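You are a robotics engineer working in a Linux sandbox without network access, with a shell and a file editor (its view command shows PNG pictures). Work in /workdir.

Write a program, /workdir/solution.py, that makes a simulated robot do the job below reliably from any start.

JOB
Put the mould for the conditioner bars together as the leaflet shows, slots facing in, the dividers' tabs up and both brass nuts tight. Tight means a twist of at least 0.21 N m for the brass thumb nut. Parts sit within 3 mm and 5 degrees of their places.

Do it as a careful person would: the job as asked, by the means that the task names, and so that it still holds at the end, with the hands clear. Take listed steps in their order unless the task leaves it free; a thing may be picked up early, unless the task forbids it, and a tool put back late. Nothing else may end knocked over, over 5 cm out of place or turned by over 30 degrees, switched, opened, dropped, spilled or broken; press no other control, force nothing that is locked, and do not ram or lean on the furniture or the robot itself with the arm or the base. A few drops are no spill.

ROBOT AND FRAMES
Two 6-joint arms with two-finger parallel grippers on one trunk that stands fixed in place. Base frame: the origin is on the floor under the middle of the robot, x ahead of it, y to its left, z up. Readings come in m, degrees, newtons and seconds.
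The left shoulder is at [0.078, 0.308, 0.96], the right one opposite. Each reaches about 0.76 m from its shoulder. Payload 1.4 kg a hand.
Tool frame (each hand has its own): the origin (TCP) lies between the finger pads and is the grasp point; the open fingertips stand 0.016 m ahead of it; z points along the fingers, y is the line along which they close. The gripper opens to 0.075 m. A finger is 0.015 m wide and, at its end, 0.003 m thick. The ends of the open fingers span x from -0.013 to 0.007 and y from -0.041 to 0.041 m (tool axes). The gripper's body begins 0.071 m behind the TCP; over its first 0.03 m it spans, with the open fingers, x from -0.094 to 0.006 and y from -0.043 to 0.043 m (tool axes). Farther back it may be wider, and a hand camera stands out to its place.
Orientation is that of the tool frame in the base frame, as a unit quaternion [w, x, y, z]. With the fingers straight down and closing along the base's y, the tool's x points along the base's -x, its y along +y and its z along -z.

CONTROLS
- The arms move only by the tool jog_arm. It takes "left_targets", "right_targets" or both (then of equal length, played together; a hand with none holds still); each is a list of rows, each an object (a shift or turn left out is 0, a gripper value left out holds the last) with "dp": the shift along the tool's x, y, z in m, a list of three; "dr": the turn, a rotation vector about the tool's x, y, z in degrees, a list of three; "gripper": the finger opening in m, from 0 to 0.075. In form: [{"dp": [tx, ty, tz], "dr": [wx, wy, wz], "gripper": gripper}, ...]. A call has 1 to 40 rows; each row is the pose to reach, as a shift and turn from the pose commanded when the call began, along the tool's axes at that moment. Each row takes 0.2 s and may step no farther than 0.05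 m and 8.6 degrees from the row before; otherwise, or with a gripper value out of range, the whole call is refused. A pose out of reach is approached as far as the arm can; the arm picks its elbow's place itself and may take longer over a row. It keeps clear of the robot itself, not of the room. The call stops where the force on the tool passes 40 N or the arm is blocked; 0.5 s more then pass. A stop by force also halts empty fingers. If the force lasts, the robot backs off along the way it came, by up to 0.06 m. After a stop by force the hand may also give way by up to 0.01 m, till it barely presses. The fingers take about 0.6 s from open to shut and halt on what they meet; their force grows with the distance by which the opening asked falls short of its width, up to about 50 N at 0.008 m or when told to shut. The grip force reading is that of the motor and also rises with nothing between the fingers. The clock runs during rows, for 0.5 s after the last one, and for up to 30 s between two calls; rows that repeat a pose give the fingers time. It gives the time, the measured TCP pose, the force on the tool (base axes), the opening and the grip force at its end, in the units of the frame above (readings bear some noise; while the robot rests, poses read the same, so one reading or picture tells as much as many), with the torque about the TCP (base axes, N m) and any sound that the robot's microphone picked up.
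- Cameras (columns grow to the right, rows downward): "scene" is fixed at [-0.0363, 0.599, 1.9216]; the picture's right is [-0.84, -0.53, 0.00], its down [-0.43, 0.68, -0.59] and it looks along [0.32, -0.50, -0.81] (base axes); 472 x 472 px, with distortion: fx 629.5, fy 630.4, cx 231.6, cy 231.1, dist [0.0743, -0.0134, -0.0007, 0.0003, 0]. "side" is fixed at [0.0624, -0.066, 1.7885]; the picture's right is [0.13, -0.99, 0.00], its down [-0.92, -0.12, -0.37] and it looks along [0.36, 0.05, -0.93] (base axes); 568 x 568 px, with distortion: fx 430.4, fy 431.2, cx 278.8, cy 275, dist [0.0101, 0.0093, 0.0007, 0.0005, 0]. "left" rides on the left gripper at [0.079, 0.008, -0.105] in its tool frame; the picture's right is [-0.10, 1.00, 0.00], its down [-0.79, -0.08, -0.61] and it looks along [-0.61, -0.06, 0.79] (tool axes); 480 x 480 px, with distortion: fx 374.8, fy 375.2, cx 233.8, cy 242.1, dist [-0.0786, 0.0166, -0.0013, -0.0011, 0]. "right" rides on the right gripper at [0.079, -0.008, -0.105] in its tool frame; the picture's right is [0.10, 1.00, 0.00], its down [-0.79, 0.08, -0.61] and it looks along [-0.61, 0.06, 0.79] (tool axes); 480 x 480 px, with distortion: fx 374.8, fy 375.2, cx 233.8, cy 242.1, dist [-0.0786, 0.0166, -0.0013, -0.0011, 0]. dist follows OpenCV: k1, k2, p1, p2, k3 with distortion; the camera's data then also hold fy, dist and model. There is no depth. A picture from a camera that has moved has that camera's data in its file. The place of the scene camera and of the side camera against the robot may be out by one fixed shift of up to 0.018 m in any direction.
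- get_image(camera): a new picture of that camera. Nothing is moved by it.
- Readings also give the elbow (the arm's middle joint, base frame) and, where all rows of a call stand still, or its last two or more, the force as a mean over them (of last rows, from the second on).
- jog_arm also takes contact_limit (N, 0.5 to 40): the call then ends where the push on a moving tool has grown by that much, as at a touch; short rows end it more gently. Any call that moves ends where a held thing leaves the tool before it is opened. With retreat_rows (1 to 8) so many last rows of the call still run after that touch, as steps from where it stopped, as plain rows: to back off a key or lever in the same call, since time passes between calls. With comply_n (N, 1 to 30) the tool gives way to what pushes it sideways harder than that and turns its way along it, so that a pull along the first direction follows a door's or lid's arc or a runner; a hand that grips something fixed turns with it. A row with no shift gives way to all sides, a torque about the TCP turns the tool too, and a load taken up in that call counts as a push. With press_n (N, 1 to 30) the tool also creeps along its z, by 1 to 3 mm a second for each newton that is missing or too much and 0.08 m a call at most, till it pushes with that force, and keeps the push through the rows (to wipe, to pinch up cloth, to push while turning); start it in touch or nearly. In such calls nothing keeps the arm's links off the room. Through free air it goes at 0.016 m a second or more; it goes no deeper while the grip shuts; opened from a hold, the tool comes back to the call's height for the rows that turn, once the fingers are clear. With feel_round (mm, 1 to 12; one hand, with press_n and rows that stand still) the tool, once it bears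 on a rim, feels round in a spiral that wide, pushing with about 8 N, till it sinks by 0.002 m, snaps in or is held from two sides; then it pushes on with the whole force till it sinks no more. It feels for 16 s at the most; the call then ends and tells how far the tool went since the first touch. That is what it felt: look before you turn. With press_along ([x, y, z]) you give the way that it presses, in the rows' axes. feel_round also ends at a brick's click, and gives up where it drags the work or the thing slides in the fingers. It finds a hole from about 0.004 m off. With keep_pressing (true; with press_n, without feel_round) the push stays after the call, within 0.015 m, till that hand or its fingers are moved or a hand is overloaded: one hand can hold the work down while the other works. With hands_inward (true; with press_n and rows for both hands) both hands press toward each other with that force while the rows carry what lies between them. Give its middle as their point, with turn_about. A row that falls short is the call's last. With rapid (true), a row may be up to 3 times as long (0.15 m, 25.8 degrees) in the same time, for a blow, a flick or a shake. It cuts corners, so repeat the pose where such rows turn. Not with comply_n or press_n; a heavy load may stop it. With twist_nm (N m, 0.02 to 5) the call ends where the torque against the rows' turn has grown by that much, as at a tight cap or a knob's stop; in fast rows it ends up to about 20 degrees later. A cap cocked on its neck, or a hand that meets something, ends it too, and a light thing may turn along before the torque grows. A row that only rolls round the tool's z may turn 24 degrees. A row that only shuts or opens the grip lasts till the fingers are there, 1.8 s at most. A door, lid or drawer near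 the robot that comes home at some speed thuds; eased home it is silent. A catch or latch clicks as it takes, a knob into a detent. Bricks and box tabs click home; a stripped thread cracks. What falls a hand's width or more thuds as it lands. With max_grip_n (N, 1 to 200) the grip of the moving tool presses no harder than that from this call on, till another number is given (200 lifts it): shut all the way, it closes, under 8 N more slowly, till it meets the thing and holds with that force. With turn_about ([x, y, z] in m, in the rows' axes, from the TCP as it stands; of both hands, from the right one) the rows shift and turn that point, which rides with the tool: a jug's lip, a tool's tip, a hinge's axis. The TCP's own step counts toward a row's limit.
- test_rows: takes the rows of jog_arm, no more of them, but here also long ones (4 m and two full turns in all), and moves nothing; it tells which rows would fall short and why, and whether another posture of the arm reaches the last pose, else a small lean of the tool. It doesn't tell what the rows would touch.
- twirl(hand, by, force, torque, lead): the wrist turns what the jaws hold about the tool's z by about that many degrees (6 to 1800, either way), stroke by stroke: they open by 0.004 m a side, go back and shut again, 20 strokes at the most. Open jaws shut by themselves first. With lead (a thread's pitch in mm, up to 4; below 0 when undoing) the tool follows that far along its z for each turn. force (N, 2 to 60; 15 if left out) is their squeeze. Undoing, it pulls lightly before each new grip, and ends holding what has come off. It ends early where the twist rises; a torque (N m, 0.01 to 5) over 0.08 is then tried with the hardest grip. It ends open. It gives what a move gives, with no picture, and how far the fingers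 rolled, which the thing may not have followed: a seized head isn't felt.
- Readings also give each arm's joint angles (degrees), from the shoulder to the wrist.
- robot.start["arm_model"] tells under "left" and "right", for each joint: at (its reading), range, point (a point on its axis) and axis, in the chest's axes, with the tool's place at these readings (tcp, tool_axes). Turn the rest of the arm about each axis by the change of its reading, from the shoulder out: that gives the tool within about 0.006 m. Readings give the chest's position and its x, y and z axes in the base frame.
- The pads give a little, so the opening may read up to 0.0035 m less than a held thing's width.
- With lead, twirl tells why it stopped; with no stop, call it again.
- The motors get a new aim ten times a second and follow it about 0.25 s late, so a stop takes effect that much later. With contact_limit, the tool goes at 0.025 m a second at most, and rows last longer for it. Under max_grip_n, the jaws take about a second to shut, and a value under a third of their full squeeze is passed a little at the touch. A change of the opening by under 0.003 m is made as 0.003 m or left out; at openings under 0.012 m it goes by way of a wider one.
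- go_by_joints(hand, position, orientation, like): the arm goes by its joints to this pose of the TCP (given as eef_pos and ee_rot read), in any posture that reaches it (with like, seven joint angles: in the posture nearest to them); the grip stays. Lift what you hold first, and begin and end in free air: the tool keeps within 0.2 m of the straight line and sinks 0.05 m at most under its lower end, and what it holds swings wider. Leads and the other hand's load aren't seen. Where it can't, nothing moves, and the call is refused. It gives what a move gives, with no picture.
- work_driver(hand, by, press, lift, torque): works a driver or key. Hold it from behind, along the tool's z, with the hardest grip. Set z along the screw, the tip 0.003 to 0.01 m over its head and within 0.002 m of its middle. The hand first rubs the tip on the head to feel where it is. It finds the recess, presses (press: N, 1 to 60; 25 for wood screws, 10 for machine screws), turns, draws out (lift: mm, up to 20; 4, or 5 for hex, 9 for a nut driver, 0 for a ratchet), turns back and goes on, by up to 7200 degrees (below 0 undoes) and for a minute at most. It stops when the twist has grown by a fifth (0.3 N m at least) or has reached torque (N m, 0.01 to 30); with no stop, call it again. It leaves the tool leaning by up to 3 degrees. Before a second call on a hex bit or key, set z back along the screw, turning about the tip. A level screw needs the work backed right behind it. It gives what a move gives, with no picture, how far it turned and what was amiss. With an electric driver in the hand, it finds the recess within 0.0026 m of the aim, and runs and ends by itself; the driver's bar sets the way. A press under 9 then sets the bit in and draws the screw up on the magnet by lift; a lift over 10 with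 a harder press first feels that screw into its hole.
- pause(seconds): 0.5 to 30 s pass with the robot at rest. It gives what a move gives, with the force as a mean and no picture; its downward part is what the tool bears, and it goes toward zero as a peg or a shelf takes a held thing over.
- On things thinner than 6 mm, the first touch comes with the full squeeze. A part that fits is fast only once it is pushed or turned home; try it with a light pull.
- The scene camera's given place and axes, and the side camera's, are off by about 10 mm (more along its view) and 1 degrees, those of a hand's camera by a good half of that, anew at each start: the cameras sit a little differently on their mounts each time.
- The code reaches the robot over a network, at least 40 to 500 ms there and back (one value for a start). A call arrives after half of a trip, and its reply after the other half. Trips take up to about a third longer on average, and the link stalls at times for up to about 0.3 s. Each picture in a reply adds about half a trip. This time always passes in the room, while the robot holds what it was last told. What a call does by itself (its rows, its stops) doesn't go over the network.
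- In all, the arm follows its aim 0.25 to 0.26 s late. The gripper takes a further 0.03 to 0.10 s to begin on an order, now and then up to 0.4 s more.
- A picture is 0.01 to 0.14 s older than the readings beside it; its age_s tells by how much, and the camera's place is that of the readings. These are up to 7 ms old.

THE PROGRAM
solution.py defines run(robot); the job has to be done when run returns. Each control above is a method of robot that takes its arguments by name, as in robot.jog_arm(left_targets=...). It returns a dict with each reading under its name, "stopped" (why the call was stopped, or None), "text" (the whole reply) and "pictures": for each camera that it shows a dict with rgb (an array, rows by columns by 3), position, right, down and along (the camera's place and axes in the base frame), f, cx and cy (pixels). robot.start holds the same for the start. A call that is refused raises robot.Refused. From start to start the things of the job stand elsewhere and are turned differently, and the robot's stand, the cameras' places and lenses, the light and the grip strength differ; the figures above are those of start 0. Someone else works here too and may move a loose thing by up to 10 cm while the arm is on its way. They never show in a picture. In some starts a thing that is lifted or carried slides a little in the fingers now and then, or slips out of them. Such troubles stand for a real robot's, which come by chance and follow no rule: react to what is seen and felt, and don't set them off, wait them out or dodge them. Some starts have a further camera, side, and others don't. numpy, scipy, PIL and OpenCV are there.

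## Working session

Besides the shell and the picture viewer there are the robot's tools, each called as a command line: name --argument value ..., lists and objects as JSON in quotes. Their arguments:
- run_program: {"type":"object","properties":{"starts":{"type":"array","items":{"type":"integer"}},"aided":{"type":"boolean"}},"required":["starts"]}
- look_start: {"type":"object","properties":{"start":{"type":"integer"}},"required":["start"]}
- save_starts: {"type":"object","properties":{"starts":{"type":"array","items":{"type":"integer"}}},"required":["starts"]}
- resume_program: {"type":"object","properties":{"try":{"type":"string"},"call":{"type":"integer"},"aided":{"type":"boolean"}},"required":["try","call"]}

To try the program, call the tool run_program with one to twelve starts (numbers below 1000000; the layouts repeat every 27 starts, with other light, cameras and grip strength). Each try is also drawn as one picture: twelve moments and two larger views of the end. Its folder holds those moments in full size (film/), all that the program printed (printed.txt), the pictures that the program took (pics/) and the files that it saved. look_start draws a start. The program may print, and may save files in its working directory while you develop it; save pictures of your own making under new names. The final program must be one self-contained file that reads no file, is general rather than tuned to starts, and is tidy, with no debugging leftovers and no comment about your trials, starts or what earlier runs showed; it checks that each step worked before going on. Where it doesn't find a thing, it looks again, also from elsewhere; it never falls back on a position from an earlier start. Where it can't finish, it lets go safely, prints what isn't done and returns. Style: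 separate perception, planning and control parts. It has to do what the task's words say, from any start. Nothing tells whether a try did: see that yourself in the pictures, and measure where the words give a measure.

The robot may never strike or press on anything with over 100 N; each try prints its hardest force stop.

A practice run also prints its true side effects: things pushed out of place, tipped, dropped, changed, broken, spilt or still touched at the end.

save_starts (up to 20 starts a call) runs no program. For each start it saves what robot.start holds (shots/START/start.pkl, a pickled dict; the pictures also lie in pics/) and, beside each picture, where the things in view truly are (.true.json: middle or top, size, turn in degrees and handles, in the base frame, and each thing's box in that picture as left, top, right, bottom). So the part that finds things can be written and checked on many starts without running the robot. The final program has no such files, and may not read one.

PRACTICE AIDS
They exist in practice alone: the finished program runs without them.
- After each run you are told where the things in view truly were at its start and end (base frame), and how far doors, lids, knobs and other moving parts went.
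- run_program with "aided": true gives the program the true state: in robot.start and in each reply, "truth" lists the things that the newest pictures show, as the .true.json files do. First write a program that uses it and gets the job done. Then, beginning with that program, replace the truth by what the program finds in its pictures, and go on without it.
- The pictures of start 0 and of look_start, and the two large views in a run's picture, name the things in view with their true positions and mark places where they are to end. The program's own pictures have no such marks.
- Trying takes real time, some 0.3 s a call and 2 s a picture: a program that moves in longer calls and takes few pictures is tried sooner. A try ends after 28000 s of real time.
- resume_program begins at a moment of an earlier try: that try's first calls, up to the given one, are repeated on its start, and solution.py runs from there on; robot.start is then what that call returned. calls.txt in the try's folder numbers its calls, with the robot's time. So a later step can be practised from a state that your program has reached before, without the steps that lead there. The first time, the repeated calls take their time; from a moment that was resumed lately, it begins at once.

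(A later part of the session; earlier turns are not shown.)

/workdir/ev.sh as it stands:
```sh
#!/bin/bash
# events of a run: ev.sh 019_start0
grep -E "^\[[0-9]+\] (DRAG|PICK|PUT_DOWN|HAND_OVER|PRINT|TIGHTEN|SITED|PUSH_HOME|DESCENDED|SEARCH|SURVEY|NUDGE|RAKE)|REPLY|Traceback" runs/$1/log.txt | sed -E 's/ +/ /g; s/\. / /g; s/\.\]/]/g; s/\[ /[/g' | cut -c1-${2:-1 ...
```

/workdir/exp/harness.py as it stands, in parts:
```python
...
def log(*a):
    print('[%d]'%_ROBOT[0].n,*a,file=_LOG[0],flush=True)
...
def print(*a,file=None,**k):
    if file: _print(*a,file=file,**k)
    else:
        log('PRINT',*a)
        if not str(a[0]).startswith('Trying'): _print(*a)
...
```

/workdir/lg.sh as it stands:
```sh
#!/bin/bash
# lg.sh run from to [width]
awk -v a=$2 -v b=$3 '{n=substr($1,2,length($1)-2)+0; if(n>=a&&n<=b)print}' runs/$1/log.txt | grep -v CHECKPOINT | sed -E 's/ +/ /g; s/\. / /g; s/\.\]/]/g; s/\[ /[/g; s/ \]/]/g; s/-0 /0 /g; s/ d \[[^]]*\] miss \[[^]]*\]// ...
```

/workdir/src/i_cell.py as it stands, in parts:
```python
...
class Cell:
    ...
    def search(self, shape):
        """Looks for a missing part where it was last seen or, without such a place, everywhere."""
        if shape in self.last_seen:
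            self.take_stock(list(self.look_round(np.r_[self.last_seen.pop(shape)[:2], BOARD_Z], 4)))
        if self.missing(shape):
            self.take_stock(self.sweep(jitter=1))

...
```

```bash
cd /workdir; ./ev.sh 019_start19 130 | head -50; grep -h "TWIST" runs/019_start0/log.txt | sed -E 's/ +/ /g' | cut -c1-90 | awk 'NR%3==0 || $3>0.1' | head -50
```

```text
[0] SURVEY t=0 
[52] DRAG t=109 right c[0 0 48] tilt 10 lean 0 open 32 at [442 -106 740] stud 1 by [5 30] from [525 -166 144]
[60] DRAGGED [521 -151 135]
[66] DRAG t=148 right c[0 0 48] tilt 30 lean 0 open 32 at [602 -220 740] stud -1 by [-57 -19] from [526 -150 137]
[74] DRAGGED [506 -160 118]
[80] DRAG t=186 right c[0 0 48] tilt 20 lean 0 open 32 at [558 -253 740] stud -1 by [-38 -14] from [499 -169 125]
[88] DRAGGED [491 -180 114]
[94] DRAG t=225 right c[0 0 48] tilt 10 lean 0 open 32 at [441 -92 740] stud 1 by [5 30] from [488 -183 118]
[104] DRAGGED [486 -163 111]
[110] SITED [492 -169 113]
[110] PICK t=271 side left c[-12 0 42] tilt 39 lean 0 open 38 at [560 198 750]
[117] PUSH_HOME t=299 side left c[-12 0 42] tilt 40 lean 0 open 30 at [458 -183 760] seat [0 36]
[129] DESCENDED False [-1.6 0.8 6 ] [-0.1 0.5 -0.1]
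[159] DESCENDED False [2.2 -3.3 5.4] [-0.9 -0.3 0.1]
[185] DESCENDED False [0.9 -3.1 5.6] [-0.8 -0.2 -0.1]
[186] PRINT Trying again: the side won't go into its place.
[187] PUSH_HOME t=437 side left c[-12 0 42] tilt 36 lean 0 open 30 at [461 -185 760] seat [0 36]
[198] DESCENDED False [0.5 -1.1 10.5] [-0.7 0.1 0.1]
[230] DESCENDED False [2 -3.7 7.8] [-1.1 -0.4 -0 ]
[233] PRINT Trying again: a place is out of reach.
[234] PUT_DOWN t=525 left c[-12 0 42] tilt 33 lean 0 open 38 at [545 172 748]
[241] PICK t=558 side left c[-12 0 42] tilt 40 lean 0 open 38 at [544 174 748]
[248] PUSH_HOME t=573 side left c[-12 0 42] tilt 40 lean 0 open 30 at [461 -186 760] seat [-0 36]
[260] DESCENDED False [0.3 -2.7 10.4] [-0.8 -0 -0.3]
[289] DESCENDED False [2.4 -3.2 7.6] [-1 -0.4 0.1]
[317] DESCENDED False [2.1 -3.3 7.2] [-0.9 -0.4 0.1]
[318] PRINT Trying again: the side won't go into its place.
[319] PUSH_HOME t=746 side left c[-12 0 42] tilt 38 lean 0 open 30 at [460 -186 760] seat [-0 37]
[332] DESCENDED False [0.4 -1.9 5.8] [-0.7 0 -0.1]
[361] DESCENDED False [1.9 -4.7 5.8] [-1.1 -0.4 -0 ]
[364] PRINT Trying again: a place is out of reach.
[365] PUT_DOWN t=834 left c[-12 0 42] tilt 33 lean 0 open 38 at [535 125 748]
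[372] PICK t=864 side left c[-12 0 42] tilt 40 lean 0 open 38 at [534 127 748]
[381] PUSH_HOME t=884 side left c[-12 0 42] tilt 40 lean 0 open 30 at [460 -187 760] seat [0 36]
[389] DESCENDED False [1.2 -1.2 10.3] [-0.4 0.1 0.1]
[418] DESCENDED False [1.4 -4.3 7.1] [-1.1 -0.4 -0 ]
[447] DESCENDED False [2.4 -3.2 6.9] [-1 -0.3 0.1]
[448] PRINT Trying again: the side won't go into its place.
[449] PUSH_HOME t=1016 side left c[-12 0 42] tilt 38 lean 0 open 30 at [460 -186 760] seat [0 36]
[464] DESCENDED False [0.3 -2.6 6.5] [-0.6 -0 0.1]
[489] DESCENDED False [1.5 -3.1 5.8] [-0.8 -0.4 0 ]
[489] PRINT Trying again: a place is out of reach.
[490] PUT_DOWN t=1094 left c[-12 0 42] tilt 34 lean 0 open 38 at [538 142 748]
[497] PICK t=1118 side left c[-12 0 42] tilt 40 lean 0 open 38 at [538 144 748]
[505] PUSH_HOME t=1134 side left c[-12 0 42] tilt 41 lean 0 open 30 at [459 -187 760] seat [-0 36]
[518] DESCENDED False [0.2 -1.6 8.6] [-0.7 0.3 0.1]
[549] DESCENDED False [1.5 -4.1 6.6] [-1 -0.3 0.1]
[579] DESCENDED False [1.6 -3.1 6.3] [-0.9 -0.2 0.1]
[580] PRINT Trying again: the side won't go into its place.
[581] PUSH_HOME t=1274 side left c[-12 0 42] tilt 38 lean 0 open 30 at [460 -186 760] seat [-0 36]
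[1090] TWIST -0.003 lag 0.99 fr 0.82 [-0.09, 0.13, 0.05] grip 25.8 0.0272 t=2379
[1108] TWIST -0.031 lag 0.57 fr 0.90 [-0.08, 0.1, 0.09] grip 25.8 0.027 t=2458
[1127] TWIST 0.150 lag 1.83 fr 0.96 [-0.02, -0.1, 0.25] grip 28.1 0.0264 t=2542
[1141] TWIST 0.230 lag 2.25 fr 0.94 [0.02, -0.1, 0.33] grip 26.3 0.0268 t=2589
[1143] TWIST 0.178 lag 1.95 fr 0.95 [0.05, -0.16, 0.28] grip 26.5 0.0268 t=2605
[1155] TWIST 0.202 lag 1.94 fr 0.66 [-0.04, 0.05, 0.25] grip 29.7 0.027 t=2651
[1158] TWIST 0.231 lag 2.02 fr 0.68 [-0.01, 0.06, 0.3] grip 30.8 0.0272 t=2668
[1161] TWIST 0.162 lag 1.80 fr 0.72 [0.0, -0.04, 0.21] grip 30.7 0.0268 t=2686
[1164] TWIST 0.291 lag 2.40 fr 0.74 [0.09, 0.11, 0.37] grip 49.8 0.0264 t=2702
[1167] TWIST 0.232 lag 2.33 fr 0.77 [0.04, 0.11, 0.27] grip 49.8 0.0268 t=2719
[1170] TWIST 0.246 lag 2.23 fr 0.78 [-0.01, 0.05, 0.32] grip 49.8 0.0268 t=2735
[1173] TWIST 0.737 lag 5.23 fr 0.78 [0.2, 0.16, 0.78] grip 49.3 0.027 t=2752
[1192] TWIST 0.002 lag 1.01 fr 0.94 [-0.04, 0.03, 0.09] grip 26.2 0.0268 t=2831
[1210] TWIST 0.052 lag 1.25 fr 0.95 [0.08, -0.17, 0.15] grip 27.1 0.0268 t=2912
[1224] TWIST 0.104 lag 1.61 fr 0.91 [0.05, -0.2, 0.18] grip 27.2 0.0268 t=2957
[1226] TWIST 0.118 lag 1.68 fr 0.92 [0.09, -0.19, 0.2] grip 28.6 0.0266 t=2974
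[1228] TWIST 0.126 lag 1.56 fr 0.93 [0.07, -0.14, 0.24] grip 29.0 0.0266 t=2990
[1242] TWIST 0.171 lag 1.87 fr 0.95 [0.04, -0.11, 0.28] grip 26.5 0.0268 t=3037
[1244] TWIST 0.160 lag 1.95 fr 0.97 [0.06, -0.15, 0.25] grip 26.6 0.0268 t=3053
[1246] TWIST 0.209 lag 2.13 fr 0.98 [0.04, -0.14, 0.32] grip 32.2 0.0266 t=3070
[1260] TWIST 0.179 lag 1.88 fr 0.97 [0.07, -0.13, 0.3] grip 29.0 0.0266 t=3117
[1262] TWIST 0.222 lag 2.17 fr 0.98 [0.06, -0.16, 0.34] grip 28.8 0.0266 t=3134
[1264] TWIST 0.268 lag 2.36 fr 0.99 [0.09, -0.17, 0.4] grip 32.1 0.0266 t=3150
[1267] TWIST 0.338 lag 2.84 fr 1.00 [0.02, -0.07, 0.46] grip 49.9 0.0264 t=3167
[1300] TWIST -0.045 lag 0.63 fr 0.97 [0.0, -0.06, 0.07] grip 29.7 0.0268 t=3258
[1309] TWIST -0.062 lag 0.65 fr 1.00 [0.0, -0.05, 0.04] grip 25.8 0.0272 t=3310
[1318] TWIST -0.040 lag 0.85 fr 1.04 [-0.04, 0.17, 0.06] grip 26.1 0.0272 t=3362
[1336] TWIST 0.089 lag 1.41 fr 1.00 [-0.01, -0.02, 0.21] grip 29.3 0.0268 t=3440
[1338] TWIST 0.122 lag 1.77 fr 1.02 [-0.02, -0.03, 0.22] grip 30.3 0.0268 t=3456
[1340] TWIST 0.106 lag 1.69 fr 1.01 [0.01, 0.05, 0.2] grip 29.8 0.0268 t=3472
[1343] TWIST 0.104 lag 1.71 fr 1.01 [0.04, -0.13, 0.19] grip 29.7 0.0268 t=3489
[1345] TWIST 0.147 lag 1.81 fr 1.01 [0.0, 0.0, 0.26] grip 29.6 0.0268 t=3506
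[1347] TWIST 0.172 lag 2.10 fr 1.01 [-0.03, -0.02, 0.26] grip 28.7 0.027 t=3522
[1350] TWIST 0.189 lag 2.13 fr 1.02 [-0.05, -0.03, 0.29] grip 34.8 0.027 t=3540
[1353] TWIST 0.376 lag 3.23 fr 1.01 [0.0, -0.07, 0.47] grip 50.3 0.027 t=3556
```

```bash
cd /workdir; grep -n -B3 -A3 "arm was stopped" runs/019_start0/log.txt | sed -E 's/ +/ /g' | cut -c1-420 | head -40; grep -h REPLY runs/019_start*/log.txt | sed -E 's/ +/ /g' | cut -c1-200 | head
```

```text
1886-[1144] follow r d [ 0.5 -0.32 0.05 -0.15 -26.35 -219.65] miss [-0.12 -0.06 0.04 -0.08 -0.14 0.12] [ 0.3 -0.3 0.2] [ 0.2 0. -0.2] F [-0.2, -0.1, 0.3] w 0.0456
1887-[1144] settle [-0.3 0.3 -0.2] [-0.2 -0. 0.2] -> [-0.3 0.3 -0.2] [-0.2 -0. 0.2] 0.2
1888-[1145] REPLY jog_arm time_s: 2618.7 | right_eef_pos: [0.3926, -0.0813, 0.8501] | right_ee_rot: [0.171, -0.146, 0.974, 0.031] | right_contact_force: [0.5, -0.6, 0.5] | right_moment: [0.04, -0.04, 0.05] | right_grip_width: 0.0 | right_grip_force: 13.0 | right_joint angles: [33.7, 24.7, 0.0, 104.6, 31.4, 95.1, 15.8] | right joints allow a turn about the tool's z of: [100.0, -140.0] | stopped in row 19 (right hand):
1889:[1146] TROUBLE in tighten the right arm was stopped
1890:[1146] PRINT Trying again: the right arm was stopped.
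1891-[1146] COME_CLEAR t=2620 left
1892-[1146] COME_CLEAR t=2620 right
1893-[1147] grip 0.012 -> 0.012 0.0 moved [ 0. -0. -0.] [-0.1 -0. 0. ]
--
2202-[1326] follow r d [ 0. 0.48 0. -0.42 0. 0. ] miss [-0.03 -0.38 -1.08 0.35 0.01 0. ] [3.8 0.5 7.9] [ 0.2 -1.1 -0. ] F [-5.3, -1.0, -0.1] w 0.0456
2203-[1326] settle [-1.3 -0.3 -2.2] [0.1 0.3 0.1] -> [-3.8 -0.4 -7.9] [-0. 0.9 0.4] 3.7
2204-[1327] REPLY jog_arm time_s: 3413.6 | right_eef_pos: [0.5686, -0.2032, 0.8541] | right_ee_rot: [0.17, 0.278, 0.945, -0.032] | right_contact_force: [-1.7, 0.3, -0.4] | right_moment: [-0.02, -0.03, -0.02] | right_grip_width: 0.0 | right_grip_force: 38.8 | right_joint angles: [11.4, 53.2, 0.0, 55.4, 55.5, 102.2, 42.6] | right joints allow a turn about the tool's z of: [70.0, -160.0] | stopped in row 23 (right hand)
2205:[1328] TROUBLE in tighten the right arm was stopped
2206:[1328] PRINT Trying again: the right arm was stopped.
2207-[1328] COME_CLEAR t=3415 left
2208-[1328] COME_CLEAR t=3415 right
2209-[1329] grip 0.012 -> 0.012 0.1 moved [-0. -0.1 0. ] [-0.1 0. 0.3]
[1145] REPLY jog_arm time_s: 2618.7 | right_eef_pos: [0.3926, -0.0813, 0.8501] | right_ee_rot: [0.171, -0.146, 0.974, 0.031] | right_contact_force: [0.5, -0.6, 0.5] | right_moment: [0.04, -0.04, 0.05]
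[1327] REPLY jog_arm time_s: 3413.6 | right_eef_pos: [0.5686, -0.2032, 0.8541] | right_ee_rot: [0.17, 0.278, 0.945, -0.032] | right_contact_force: [-1.7, 0.3, -0.4] | right_moment: [-0.02, -0.03, -0.0
[118] REPLY jog_arm ['heard: thud']
[195] REPLY jog_arm ['heard: thud']
```

```bash
cd /workdir; grep -h "^\[1145\]\|^\[1327\]" runs/019_start0/log.txt | sed -E 's/.*stopped in/stopped in/' | cut -c1-300; ./lg.sh 019_start0 1120 1176 175 | grep -v "follow r.*w 0.04" | head -75
```

```text
stopped in row 19 (right hand): the held thing left the tool; the commanded pose is now the measured one
stopped in row 23 (right hand): the held thing left the tool; the commanded pose is now the measured one
[1121] settle [-0.6 -0.6 -0.7] [0.1 0.2 0.1] -> [-0.6 -0.6 -0.7] [0.1 0.2 0.1] 0.5
[1122] follow r [0 -1.4 -1.2] [-0.3 0.5 0.1] F [-1.8, -2.4, 0.0] w 0.0268
[1122] TWIST -0.017 lag 0.94 fr 0.93 [-0.06, 0.11, 0.06] grip 28.2 0.0268 t=2508
[1123] settle [-0.2 -0.5 -1.1] [-0.1 0.1 0.1] -> [-0.2 -0.5 -1.1] [-0.1 0.1 0.1] 0.5
[1124] follow r [-0.1 -1.3 -0.2] [-0.3 0.5 0.1] F [-1.9, -1.1, 1.4] w 0.0264
[1124] TWIST -0.009 lag 0.94 fr 0.94 [-0.11, 0.19, 0.08] grip 29.3 0.0264 t=2524
[1126] settle [-1 -1.5 -2.1] [-0.2 0.2 0.2] -> [0.6 0.3 -2.1] [0.4 -0.1 0.3] 1.0
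[1127] follow r [0.2 -1.9 0.4] [-0.4 0.4 0.9] F [-3.3, -2.3, 1.8] w 0.0264
[1127] TWIST 0.150 lag 1.83 fr 0.96 [-0.02, -0.1, 0.25] grip 28.1 0.0264 t=2542
[1128] settle [-0.7 -1.4 -1] [-0.1 0.1 -0] -> [-0.7 -1.4 -1] [-0.1 0.1 -0] 0.9
[1129] sight base False None | None shift [0 0 0] [0 0 0] est-true [-0.6 -0.8 0.5] yaw 0.6 tilt 0/0
[1129] TROUBLE in tighten the base isn't where it was
[1129] PRINT Trying again: the base isn't where it was.
[1129] COME_CLEAR t=2550 left
[1129] COME_CLEAR t=2550 right
[1130] LOOK_ROUND t=2552 [463 -147 787]
[1131] follow r [-0.2 0.9 -0.4] [-0.1 -0.1 0.2] F [0.6, 0.1, -0.8] w 0.075
[1133] follow r [1.5 0.7 2] [0.2 0 0] F [-0.3, -0.3, -0.2] w 0.075
[1135] follow r [0.7 0.3 -1.4] [-0.1 0 0.3] F [1.2, -0.5, 0.8] w 0.075
[1136] TIGHTEN t=2567 ('', 'right', 224, 14)
[1138] sight base True n 44 e0.94 col0.56 con0.23 s0.7 shift [-0.2 0.4 -0.4] [0 0 0.1] est-true [-0.2 -0.5 0.4] yaw 0.6 tilt 0/0
[1138] sight nut True n 92 e0.93 col0.98 con0.81 s0.5 shift [-0.3 0.3 -0.1] [0 0 -0] est-true [-1.6 -0.4 0.7] yaw -16.4 tilt 0/0
[1140] settle [0.1 0.1 0.1] [0.1 0 -0] -> [0.1 0.1 0.1] [0.1 0 -0] 0.1
[1141] follow r [-0.1 -2.3 -2] [-0.5 0.4 1.3] F [-3.3, -3.5, 1.0] w 0.0268
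[1141] TWIST 0.230 lag 2.25 fr 0.94 [0.02, -0.1, 0.33] grip 26.3 0.0268 t=2589
[1142] settle [0 -0.1 -0.4] [-0.2 0.1 0.2] -> [0 -0.1 -0.4] [-0.2 0.1 0.2] 0.2
[1143] follow r [-0.2 -2.1 -1.7] [-0.2 0.5 0.9] F [-2.4, -1.9, -0.1] w 0.0268
[1143] TWIST 0.178 lag 1.95 fr 0.95 [0.05, -0.16, 0.28] grip 26.5 0.0268 t=2605
[1144] settle [-0.3 0.3 -0.2] [-0.2 0 0.2] -> [-0.3 0.3 -0.2] [-0.2 0 0.2] 0.2
[1145] REPLY jog_arm time_s: 2618.7 | right_eef_pos: [0.3926, -0.0813, 0.8501] | right_ee_rot: [0.171, -0.146, 0.974, 0.031] | right_contact_force: [0.5, -0.6, 0.5] | right_mo
[1146] TROUBLE in tighten the right arm was stopped
[1146] PRINT Trying again: the right arm was stopped.
[1146] COME_CLEAR t=2620 left
[1146] COME_CLEAR t=2620 right
[1147] grip 0.012 -> 0.012 0.0 moved [0 0 -0] [-0.1 0 0]
[1148] follow r [0 -0.8 0.5] [0.1 -0.2 -0.1] F [-0.5, -0.3, 0.0] w 0.012
[1150] follow r [-0.8 -0.5 1.8] [-0.1 -0.3 0.1] F [1.1, 0.5, 0.5] w 0.012
[1150] TIGHTEN t=2630 ('', 'left', 212, 14)
[1151] follow l [1.4 -0.5 2.2] [0 -0.2 -0] F [-1.3, 0.6, -1.1] w 0.0456
[1152] sight base True n222 e0.80 col0.94 con0.19 s1.0 shift [0.9 0.9 0.4] [0 -0.1 0] est-true [-0.1 0.4 0.4] yaw 0.5 tilt 0/0
[1152] sight nut True n 91 e0.97 col0.92 con0.79 s2.6 shift [0.6 0.3 0.8] [-0.3 0.3 -0.1] est-true [-0.5 0.7 0.9] yaw 14.4 tilt 0/0
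[1153] follow l [0.3 0.8 -1.5] [0.4 0.1 0.1] F [3.6, -4.2, 0.5] w 0.0456
[1154] follow l [0 0.4 0.6] [0.2 0.3 -0.3] F [2.5, -3.3, 0.4] w 0.0456
[1154] settle [0 -0.4 -0.6] [-0.2 -0.3 0.3] -> [0 -0.4 -0.6] [-0.2 -0.3 0.3] 0.3
[1155] follow l [0.1 -0.7 0.6] [-0.2 0.1 1.3] F [-0.6, 0.5, 2.0] w 0.027
[1155] TWIST 0.202 lag 1.94 fr 0.66 [-0.04, 0.05, 0.25] grip 29.7 0.027 t=2651
[1156] follow l [2.2 0 3.6] [-0.3 -0.2 -0.1] F [-0.6, 1.9, -0.8] w 0.046
[1157] follow l [0.9 0.6 0.7] [0.1 -0.2 0] F [1.6, -1.8, 1.1] w 0.046
[1157] settle [-2.2 0 -3.6] [0.3 0.2 0.1] -> [-1 -0.7 -0.8] [0.2 -0.3 0.1] 0.7
[1158] follow l [0.1 -0.3 -2] [0.1 0.1 1.3] F [-2.9, 3.9, 0.4] w 0.0272
[1158] TWIST 0.231 lag 2.02 fr 0.68 [-0.01, 0.06, 0.3] grip 30.8 0.0272 t=2668
[1159] follow l [3.5 -1.9 10.4] [-1.1 -0.6 -0.2] F [-1.1, 2.6, 0.6] w 0.0462
[1160] follow l [0.2 0.8 -1] [0.3 0.1 0.1] F [0.6, -1.7, 0.3] w 0.0462
[1160] settle [-3.5 1.9 -10.4] [1.1 0.6 0.2] -> [-0.3 -1 0.9] [-0.1 -0.8 0.2] 0.6
[1161] follow l [-1.1 -1 -2.9] [0 0.6 1.2] F [-4.3, 3.1, 0.9] w 0.0268
[1161] TWIST 0.162 lag 1.80 fr 0.72 [0.0, -0.04, 0.21] grip 30.7 0.0268 t=2686
[1162] follow l [1.4 0.7 0.6] [0 0.2 -0.1] F [1.3, -2.7, 0.5] w 0.0456
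[1162] settle [-1.4 -0.7 -0.6] [0 -0.2 0.1] -> [-1.4 -0.7 -0.6] [0 -0.2 0.1] 0.8
[1163] sight base True n212 e0.81 col0.67 con0.15 s0.5 shift [0.1 -0.3 -0.3] [0 0 -0.1] est-true [0.3 0.3 0.4] yaw 0.3 tilt 0/0
[1163] sight nut True n 92 e0.92 col0.92 con0.74 s2.0 shift [0.2 -0.1 1.5] [-0.2 0.2 -0] est-true [0 0.5 1.3] yaw 31.3 tilt 0/0
[1164] follow l [-1.4 -0.8 1.1] [-0.5 0.5 1.8] F [-3.5, 4.1, 2.2] w 0.0264
[1164] TWIST 0.291 lag 2.40 fr 0.74 [0.09, 0.11, 0.37] grip 49.8 0.0264 t=2702
[1165] follow l [1.4 0.6 1.4] [-0.2 0 -0.1] F [-2.7, 3.2, -0.6] w 0.0462
[1166] follow l [0.8 0.3 0.2] [0.1 -0.2 0.4] F [-1.8, 1.9, -0.6] w 0.0462
[1166] settle [-1.4 -0.6 -1.4] [0.2 0 0.1] -> [-0.9 -0.2 -1.7] [0.4 -0.2 0.1] 0.9
[1167] follow l [-1.3 -1.1 0.4] [-0.4 0.6 1.8] F [-2.3, 3.4, 2.0] w 0.0268
[1167] TWIST 0.232 lag 2.33 fr 0.77 [0.04, 0.11, 0.27] grip 49.8 0.0268 t=2719
[1168] follow l [0.6 1.9 -1] [0.2 0.3 -0] F [1.9, -2.0, 0.3] w 0.0456
[1169] follow l [0.7 0 0.2] [0 -0.2 -0] F [1.5, -1.8, 0.0] w 0.0456
[1169] settle [-0.6 -1.9 1] [-0.2 -0.3 0] -> [-0.8 -0.2 0.8] [0.3 -0.3 -0] 0.5
[1170] follow l [-0.8 -0.4 -2.9] [-0.2 0.5 1.7] F [-3.1, 1.8, 1.2] w 0.0268
[1170] TWIST 0.246 lag 2.23 fr 0.78 [-0.01, 0.05, 0.32] grip 49.8 0.0268 t=2735
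[1171] follow l [1.6 0.9 1.6] [-0.1 0 0.2] F [-0.6, -1.1, -0.7] w 0.0458
[1172] follow l [0.8 1.8 -1.3] [0.2 0.1 0.4] F [2.0, -3.3, 1.1] w 0.0458
[1172] settle [-1.6 -0.9 -1.6] [0.1 0 -0.2] -> [-0.7 -1.7 -0.2] [-0.2 -0.2 -0.1] 0.9
```

```bash
cd /workdir
cat > t40.py <<'E'
import re,sys,numpy as np,glob
np.set_printoptions(precision=1,suppress=True,linewidth=200)
def vecs(l): return [np.array(x.replace(',',' ').split(),float) for x in re.findall(r'\[([-0-9., ]+)\]',l)]
for f in sys.argv[1:]:
    yaw=None;on=False;cnt=0
    for l in open(f'runs/{f}/log.txt'):
        if 'SITED' in l: yaw=np.radians(vecs(l)[1][2])
        if 'PUSH_HOME' in l:
            on=' side ' in l
            if on:
                v=vecs(l);s=np.sign(v[-1][1]);ex=np.array([np.cos(yaw),np.sin(yaw)]);ey=s*np.array([-np.sin(yaw),np.cos(yaw)])
                sh=np.array([60,300 if 'left' in l else -300]);r=v[-2][:2]-sh
                cnt+=1
                if cnt>3: on=False;continue
                print(f,l.split()[0],re.search(r'(left|right) c\[.*?\] tilt \d+',l).group(0),'R %.0f'%np.hypot(*r),'radial in (along,out)',np.array([r@ex,r@ey])/np.hypot(*r))
            d=False
        if on and 'DESCEND ' in l: d=True;seq=[]
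        if on and d and 'follow' in l:
            v=vecs(l);m=v[3];seq.append('(%.1f %.1f %.1f)'%(m[:2]@ex,m[:2]@ey,m[2]))
        if on and 'DESCENDED' in l:
            d=False;v=vecs(l);m=v[1];print('   ',' '.join(seq[:7]),'..',len(seq),l.split()[2],'z %.1f'%m[2],'rot',np.array([v[2][:2]@ex,v[2][:2]@ey,v[2][2]]))
E
python3 t40.py 019_start0 019_start15 019_start21 019_start6 019_start9 019_start19 2>&1 | cut -c1-200
```

```text
019_start0 [103] left c[12.  0. 42.] tilt 30 R 592 radial in (along,out) [ 1.  -0.2]
    (1.5 -0.9 5.7) (-1.0 -1.2 6.4) .. 2 False z 8.6 rot [ 0.1  0.1 -0.4]
    (1.4 -0.3 5.1) (0.1 -0.1 6.8) (-0.8 -0.0 4.8) (-0.9 -0.1 8.0) (-1.0 -0.8 8.3) (-0.9 -0.4 8.4) (-0.9 -0.2 8.3) .. 18 False z 4.9 rot [ 0.2  0.1 -0.2]
    (1.8 -0.8 5.3) (4.1 0.0 8.5) (2.6 -0.6 3.5) (2.6 -0.2 7.4) (2.5 -0.1 7.3) (2.5 -0.4 7.2) (2.6 0.5 7.5) .. 18 False z 9.2 rot [-0.1 -1.1 -0.1]
019_start0 [168] left c[12.  0. 42.] tilt 26 R 592 radial in (along,out) [ 1.  -0.2]
    (1.5 -1.2 5.4) (-1.5 0.0 4.8) (-2.2 0.4 6.5) (-2.3 0.2 6.4) (0.4 0.1 9.7) .. 5 False z 7.8 rot [ 0.  -0.2 -0. ]
019_start0 [201] left c[12.  0. 42.] tilt 30 R 592 radial in (along,out) [ 1.  -0.2]
    (0.9 -0.4 4.8) (-1.8 0.7 4.9) (-2.3 0.3 6.8) (-2.3 0.2 6.7) (-2.3 0.1 6.9) .. 5 False z 4.8 rot [-0.   0.4 -0.1]
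    (1.2 -1.7 5.7) (-1.5 0.5 1.1) (-1.0 0.2 4.0) (-1.1 0.1 3.9) (-1.1 0.5 3.8) (-1.2 0.4 3.3) (-1.1 0.3 3.4) .. 8 True z 0.9 rot [ 0.   0.1 -0.1]
019_start15 [119] left c[-12.   0.  42.] tilt 30 R 552 radial in (along,out) [-0.7 -0.7]
    (-1.3 -1.4 4.9) (0.6 1.4 3.6) (1.0 1.0 7.6) (1.6 0.3 7.5) (1.4 0.7 7.6) .. 5 False z 5.6 rot [ 0.4 -0.   0. ]
    (-0.5 -1.9 5.1) (2.1 -0.0 1.1) (1.0 0.1 3.0) .. 3 True z 0.9 rot [ 0.4 -0.3  0.1]
019_start15 [166] left c[36.  0. 42.] tilt 40 R 604 radial in (along,out) [-0.7  0.7]
    (-0.8 1.8 5.0) (0.7 -0.4 1.7) (1.0 -0.8 2.4) .. 3 True z 0.4 rot [ 0.6 -0.1  0.1]
019_start21 [79] left c[-12.   0.  42.] tilt 30 R 590 radial in (along,out) [-0.9 -0.4]
    (-2.6 -1.4 7.3) (-1.8 -0.5 8.7) .. 2 False z 11.0 rot [-0.1  0.7 -0. ]
    (-4.2 -2.2 10.1) (-2.0 0.3 5.8) (-1.9 0.4 9.6) (-1.8 0.3 9.7) (-1.3 -0.5 9.5) (-1.3 -0.5 9.3) (-2.7 0.3 12.0) .. 17 False z 9.5 rot [-0.   1.2  0. ]
019_start21 [138] left c[-12.   0.  42.] tilt 40 R 594 radial in (along,out) [-0.9 -0.4]
    (-1.4 -0.5 8.0) (-0.3 -0.0 7.3) .. 2 False z 9.7 rot [-0.   0.8 -0.1]
    (-1.5 -0.3 6.6) (-1.6 0.4 6.4) (-1.7 0.3 6.2) (-1.6 0.3 4.1) (-1.7 0.3 7.9) (-1.6 -0.1 8.0) (-1.5 -0.6 7.6) .. 19 False z 6.8 rot [-0.1  1.  -0.1]
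    (-1.7 -1.0 7.0) (-1.2 0.1 5.4) (-1.8 -0.1 8.9) (-1.2 -1.5 8.9) (-1.7 -0.3 8.9) (-2.4 0.3 9.1) (-2.4 0.4 9.0) .. 17 False z 6.5 rot [-0.1  1.  -0.1]
019_start21 [205] left c[-12.   0.  42.] tilt 38 R 594 radial in (along,out) [-0.9 -0.4]
    (-1.2 -0.7 5.4) (-0.5 0.3 7.2) .. 2 False z 9.5 rot [ 0.3  0.3 -0.1]
    (-1.3 -0.5 6.6) (-1.8 0.0 5.3) (-1.7 -0.5 8.8) (-2.0 0.1 8.6) (-2.7 0.8 8.8) (-2.0 -0.2 8.2) (-1.5 -0.7 8.0) .. 17 False z 6.5 rot [ 0.   1.3 -0. ]
    (-2.0 -0.5 6.1) (-0.5 -1.3 7.6) (-1.6 -1.6 8.3) (-2.1 -0.5 5.5) (-2.5 -1.6 8.3) (-3.4 0.4 8.3) (-3.5 0.3 8.7) .. 19 False z 7.5 rot [-0.3  1.4 -0. ]
019_start9 [144] left c[-36.   0.  42.] tilt 38 R 656 radial in (along,out) [-1.  -0.3]
    (-2.2 0.0 7.3) (-0.4 0.7 7.9) .. 2 False z 10.5 rot [ 0.7  0.4 -0.2]
    (-1.1 0.2 5.7) (-3.8 -0.0 10.2) (-3.0 -2.0 8.9) (-1.9 -0.1 6.0) (-2.3 -0.5 5.7) (-2.2 -0.3 5.4) (-2.9 -0.9 7.6) .. 21 False z 5.6 rot [-0.   1.  -0.1]
    (-0.7 -0.7 4.9) (1.0 0.8 0.0) (1.0 1.5 2.3) .. 3 True z 0.2 rot [ 0.5 -0.2 -0.1]
019_start9 [237] right c[12.  0. 42.] tilt 21 R 484 radial in (along,out) [-0.2  1. ]
    (-0.1 1.4 4.2) (0.4 -0.2 -1.4) (0.2 0.1 2.5) .. 3 True z 0.5 rot [0. 0. 0.]
019_start19 [117] left c[-12.   0.  42.] tilt 40 R 626 radial in (along,out) [-1.  -0.3]
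    (-1.5 -0.8 5.9) (1.5 1.1 3.9) (1.5 0.3 7.9) (1.5 0.7 7.9) (1.3 0.7 8.1) .. 5 False z 6.0 rot [ 0.5 -0.1 -0.1]
    (-0.7 -0.8 4.7) (-1.1 0.2 3.5) (-1.0 0.5 7.5) (-1.0 0.7 7.5) (-1.1 0.2 7.5) (-2.8 -0.3 7.4) (-3.0 0.2 7.5) .. 17 False z 5.4 rot [0.1 0.9 0.1]
    (-1.2 -0.2 5.9) (-1.2 0.6 3.1) (-1.3 0.3 7.1) (-1.1 0.0 7.3) (-1.4 0.5 7.2) (-1.2 0.4 6.7) (-1.2 0.1 6.8) .. 17 False z 5.6 rot [ 0.1  0.8 -0.1]
019_start19 [187] left c[-12.   0.  42.] tilt 36 R 629 radial in (along,out) [-1.  -0.3]
    (-1.2 -1.0 7.9) (-0.7 -0.2 8.2) .. 2 False z 10.5 rot [0.4 0.6 0.1]
    (-2.3 -0.1 7.0) (-2.4 0.3 8.3) (-2.5 0.5 7.6) (-1.9 0.3 5.5) (-1.6 0.7 7.6) (-2.8 0.5 10.3) (-1.8 0.4 7.5) .. 19 False z 7.8 rot [ 0.1  1.2 -0. ]
019_start19 [248] left c[-12.   0.  42.] tilt 40 R 630 radial in (along,out) [-1.  -0.3]
    (-1.7 -0.4 7.4) (-2.1 0.5 8.0) .. 2 False z 10.4 rot [ 0.3  0.7 -0.3]
    (-1.5 -0.3 5.9) (-1.7 0.4 6.7) (-2.2 0.1 7.1) (-1.8 0.1 5.5) (-1.9 -0.2 9.2) (-1.8 -1.2 9.2) (-2.1 -0.6 9.2) .. 19 False z 7.6 rot [0.  1.1 0.1]
    (-1.5 -0.7 6.7) (-1.8 0.3 8.2) (-1.5 -0.8 7.8) (-1.5 -0.1 5.1) (-1.6 -0.4 8.4) (-1.7 -0.2 8.4) (-1.9 0.1 8.7) .. 19 False z 7.2 rot [-0.   1.   0.1]
```

```bash
cd /workdir
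for s in 0 1 6 9 15 19 21; do echo $s $(awk '/PUSH_HOME/{p=$4} /DESCENDED/{printf "%s:%s ",substr(p,1,3),substr($3,1,1)}' runs/019_start$s/log.txt | sed 's/sid:. //g'); done; ./lg.sh 019_start1 118 127 200 | cut -c1-200; ./lg.sh 019_start1 268 275 200;  grep -E "PRINT|STOCK|SURVEY" runs/019_start2/log.txt runs/019_start7/log.txt | cut -c1-120 | head; ls runs/019_start2/
```

```text
0 end:T end:T div:T div:T div:F div:T div:T div:T cla:T cla:T nut:T nut:T
1
6
9 end:T
15 end:T
19 end:T
21
[118] DRAG t=280 right c[0 0 48] tilt 0 lean 0 open 32 at [329 -238 740] stud -1 by [-85 31] from [422 -192 26]
[119] follow r [-0.9 0.2 -1.4] [-0.1 0.5 -0.2] F [1.4, 1.1, -0.7] w 0.0321
[120] sight base True n233 e0.77 col0.91 con0.32 s1.7 shift [1.8 -0.4 1.3] [0 -0.2 -0.1] est-true [0.4 -1.7 0.6] yaw -0.1 tilt 0/0
[120] settle [2 -0.5 2.4] [0.1 -0.6 0] -> [2 -0.5 2.4] [0.1 -0.6 0] 0.9
[121] follow r [-1.1 -0.6 -0.1] [-0.1 0.3 0.2] F [0.4, 0.3, -0.4] w 0.0321
[121] settle [1.1 0.6 0.1] [0.1 -0.3 -0.2] -> [1.1 0.6 0.1] [0.1 -0.3 -0.2] 0.6
[122] grip 0.0 -> 0.0071 59.3 moved [-0.1 0.5 0.1] [0.1 0.1 -0]
[123] follow r [25.3 14.8 -2.7] [3.5 -5.9 -0.3] F [9.4, 0.4, -5.6] w 0.0071
[124] follow r [23.8 14.5 -3.3] [3.4 -5.4 -0.1] F [8.1, 1.3, 1.3] w 0.0071
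[126] TROUBLE in drag the right arm was stopped
[126] PRINT Trying again: the right arm was stopped.
[126] COME_CLEAR t=314 left
[126] COME_CLEAR t=314 right
[127] grip 0.0193 -> 0.0194 1.1 moved [-55.8 -14.6 11.8] [-2.3 13.3 -0.8]
[268] sight end wall True n 60 e0.84 col0.79 con0.74 s0.2 shift [0 -0.2 0] [-0.1 0 -0] est-true [0.8 -1.6 2.5] yaw 0.4 tilt 0/0
[268] sight base False n132 e0.75 col0.00 con0.00 s1.3 | n131 e0.75 col0.00 con0.00 s0.6 shift [0 0 0] [0 0 0] est-true [0 -1.6 1.1] yaw 0.6 tilt 0/0
[268] TROUBLE in push_home the base isn't where it was
[268] PRINT Trying again: the base isn't where it was.
[268] COME_CLEAR t=719 left
[268] COME_CLEAR t=719 right
[269] follow r [1.2 1.1 2.1] [0.3 -0.7 0.1] F [-1.4, -1.2, -0.1] w 0.0094
[269] LOOK_ROUND t=722 [351 -180 788]
[270] follow r [0 0.9 -1.8] [0 0.2 -0.1] F [-0.9, 0.7, -0.8] w 0.0094
[271] follow l [-2.1 2.8 0.7] [0.4 0.1 -0.4] F [-1.0, 0.7, 0.0] w 0.075
[274] PRINT Trying again: the left arm was stopped.
[274] COME_CLEAR t=742 left
[275] follow l [0.7 -0.5 0.6] [0.4 0 -0] F [0.3, 0.6, 0.3] w 0.075
runs/019_start2/log.txt:[0] SURVEY t=0 
runs/019_start2/log.txt:[51]   STOCK base [ 548. -140.  787.] yaw 176 tilt 0  est-true [ 0.4 -0.1  0.1] yaw 0.2 tilt 0/0
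runs/019_start2/log.txt:[51]   STOCK side [575. 229. 776.] yaw -89 tilt 0  est-true [-0.4  2.6  1.5] yaw -0.3 tilt 0/0
runs/019_start2/log.txt:[51]   STOCK side [687.  88. 776.] yaw -84 tilt 0  est-true [0.9 2.  0.8] yaw 0.2 tilt 0/0
runs/019_start2/log.txt:[51]   STOCK end wall [ 641. -463.  772.] yaw 173 tilt 1  est-true [ 1.5 -2.   0.6] yaw 0.3 tilt
runs/019_start2/log.txt:[51]   STOCK end wall [ 649. -393.  771.] yaw 173 tilt 0  est-true [ 1.7 -2.1  0.3] yaw 0.4 tilt
runs/019_start2/log.txt:[51]   STOCK divider [ 491. -486.  784.] yaw 173 tilt 0  est-true [ 1.1 -3.   1. ] yaw 0.5 tilt 
runs/019_start2/log.txt:[51]   STOCK divider [ 497. -436.  784.] yaw 173 tilt 0  est-true [ 0.8 -3.   1.3] yaw 0.4 tilt 
runs/019_start2/log.txt:[51]   STOCK divider [ 509. -336.  784.] yaw 173 tilt 0  est-true [ 0.6 -2.   0.8] yaw 0.4 tilt 
runs/019_start2/log.txt:[51]   STOCK divider [ 485. -536.  784.] yaw 174 tilt 0  est-true [ 1.4 -3.   1. ] yaw 0.5 tilt 
ck124.pkl
ck180.pkl
ck236.pkl
ck51.pkl
log.txt
ov
pics
printed.txt
solution.py
```

```bash
cd /workdir; ./ev.sh 019_start2 120; echo; ./ev.sh 019_start7 120 | head; tail -2 runs/019_start2/log.txt | cut -c1-100; sed -n '124,127p;273,275p' runs/019_start1/calls.txt | cut -c1-250; ls runs/019_start1; ./ev.sh 019_start1 110 | head -14;  ./ev.sh 019_start6 110 | tail -8
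```

```text
[0] SURVEY t=0 
[51] DRAG t=106 right c[0 0 48] tilt 10 lean 0 open 32 at [446 -133 740] stud 1 by [9 49] from [548 -140 176]
[59] DRAGGED [539 -121 160]
[65] DRAG t=170 right c[0 0 48] tilt 40 lean 0 open 32 at [640 -141 740] stud -1 by [-78 -88] from [541 -115 165]
[73] DRAGGED [509 -154 124]
[79] DRAG t=210 right c[0 0 48] tilt 20 lean 0 open 32 at [571 -237 740] stud -1 by [-49 8] from [495 -167 138]
[87] DRAGGED [465 -155 124]
[93] DRAG t=246 right c[0 0 48] tilt 0 lean 0 open 32 at [399 -83 740] stud 1 by [-69 58] from [463 -164 128]
[102] DRAGGED [403 -106 134]
[108] DRAG t=296 left c[0 0 48] tilt 10 lean 0 open 32 at [336 -37 740] stud 1 by [-115 96] from [407 -111 134]
[118] REPLY jog_arm ['heard: thud']
[118] DRAGGED [302 -15 138]
[123] PRINT Trying again: the right arm was stopped.
[180] PRINT Trying again: the base wasn't found.
[236] PRINT Trying again: the base wasn't found.

[0] SURVEY t=0 
[52] DRAG t=95 right c[0 0 48] tilt 20 lean 0 open 32 at [518 -154 740] stud -1 by [-54 45] from [610 -108 26]
[59] DRAGGED [579 -95 6]
[65] DRAG t=154 right c[0 0 48] tilt 20 lean 0 open 32 at [480 -107 740] stud -1 by [-4 67] from [581 -85 13]
[75] DRAGGED [565 -61 -10]
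[81] DRAG t=194 right c[0 0 48] tilt 20 lean 0 open 32 at [463 -49 740] stud -1 by [90 -55] from [566 -54 -3]
[89] DRAGGED [632 -78 28]
[95] DRAG t=232 right c[0 0 48] tilt 20 lean 0 open 32 at [533 -125 740] stud -1 by [-64 51] from [635 -110 8]
[103] DRAGGED [579 -87 -11]
[109] DRAG t=268 right c[0 0 48] tilt 30 lean 0 open 32 at [484 -70 740] stud -1 by [66 24] from [586 -83 -8]
[289]    follow r d [-10.74 -19.76  30.05 -22.21   1.1  -32.88] miss [ 0.29 -0.4  -0.19  0.02  0.14 
[291]    follow r d [-25.35  16.87 -25.03  20.68  -1.24  30.9 ] miss [-0.07  0.18  0.41 -0.37  0.11 
124 309.1 s jog_arm
125 311.9 s jog_arm
126 313.9 s pause
127 315.6 s jog_arm
273 739.8 s jog_arm
274 741.9 s pause
275 744.1 s jog_arm
calls.txt
ck101.pkl
ck128.pkl
ck134.pkl
ck143.pkl
ck181.pkl
ck193.pkl
ck208.pkl
ck215.pkl
ck225.pkl
ck238.pkl
ck249.pkl
ck257.pkl
ck266.pkl
ck282.pkl
ck293.pkl
ck309.pkl
ck317.pkl
ck325.pkl
ck335.pkl
ck346.pkl
ck357.pkl
ck365.pkl
ck371.pkl
ck381.pkl
ck399.pkl
film
film.png
log.txt
ov
pics
printed.txt
raw.pkl
solution.py
[0] SURVEY t=0 
[101] DRAG t=229 right c[0 0 48] tilt 20 lean 0 open 32 at [551 -64 740] stud 1 by [-50 -87] from [463 -118 32
[112] DRAGGED [410 -168 9]
[118] DRAG t=280 right c[0 0 48] tilt 0 lean 0 open 32 at [329 -238 740] stud -1 by [-85 31] from [422 -192 26
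[126] PRINT Trying again: the right arm was stopped.
[134] SITED [350 -179 12]
[134] PICK t=334 side left c[12 0 42] tilt 30 lean 0 open 38 at [539 146 750]
[143] PUSH_HOME t=373 side left c[12 0 42] tilt 29 lean 0 open 30 at [342 -143 760] seat [-0 37]
[153] DESCENDED False [-1.5 0.1 5.9] [0.1 0.2 -0.1]
[178] DESCENDED True [-0.2 -0.2 2.7] [-0.2 -0.1 -0.1]
[181] PICK t=444 side right c[-12 0 42] tilt 47 lean 38 open 56 at [470 224 749]
[193] PUSH_HOME t=481 side right c[-12 0 42] tilt 30 lean 0 open 30 at [359 -215 760] seat [-0 -37]
[205] DESCENDED True [-0.8 -1.2 1 ] [-0.2 0.3 -0.1]
[208] PICK t=511 end wall right c[0 0 38] tilt 10 lean 0 open 34 at [526 -388 748]
[0] SURVEY t=0 
```

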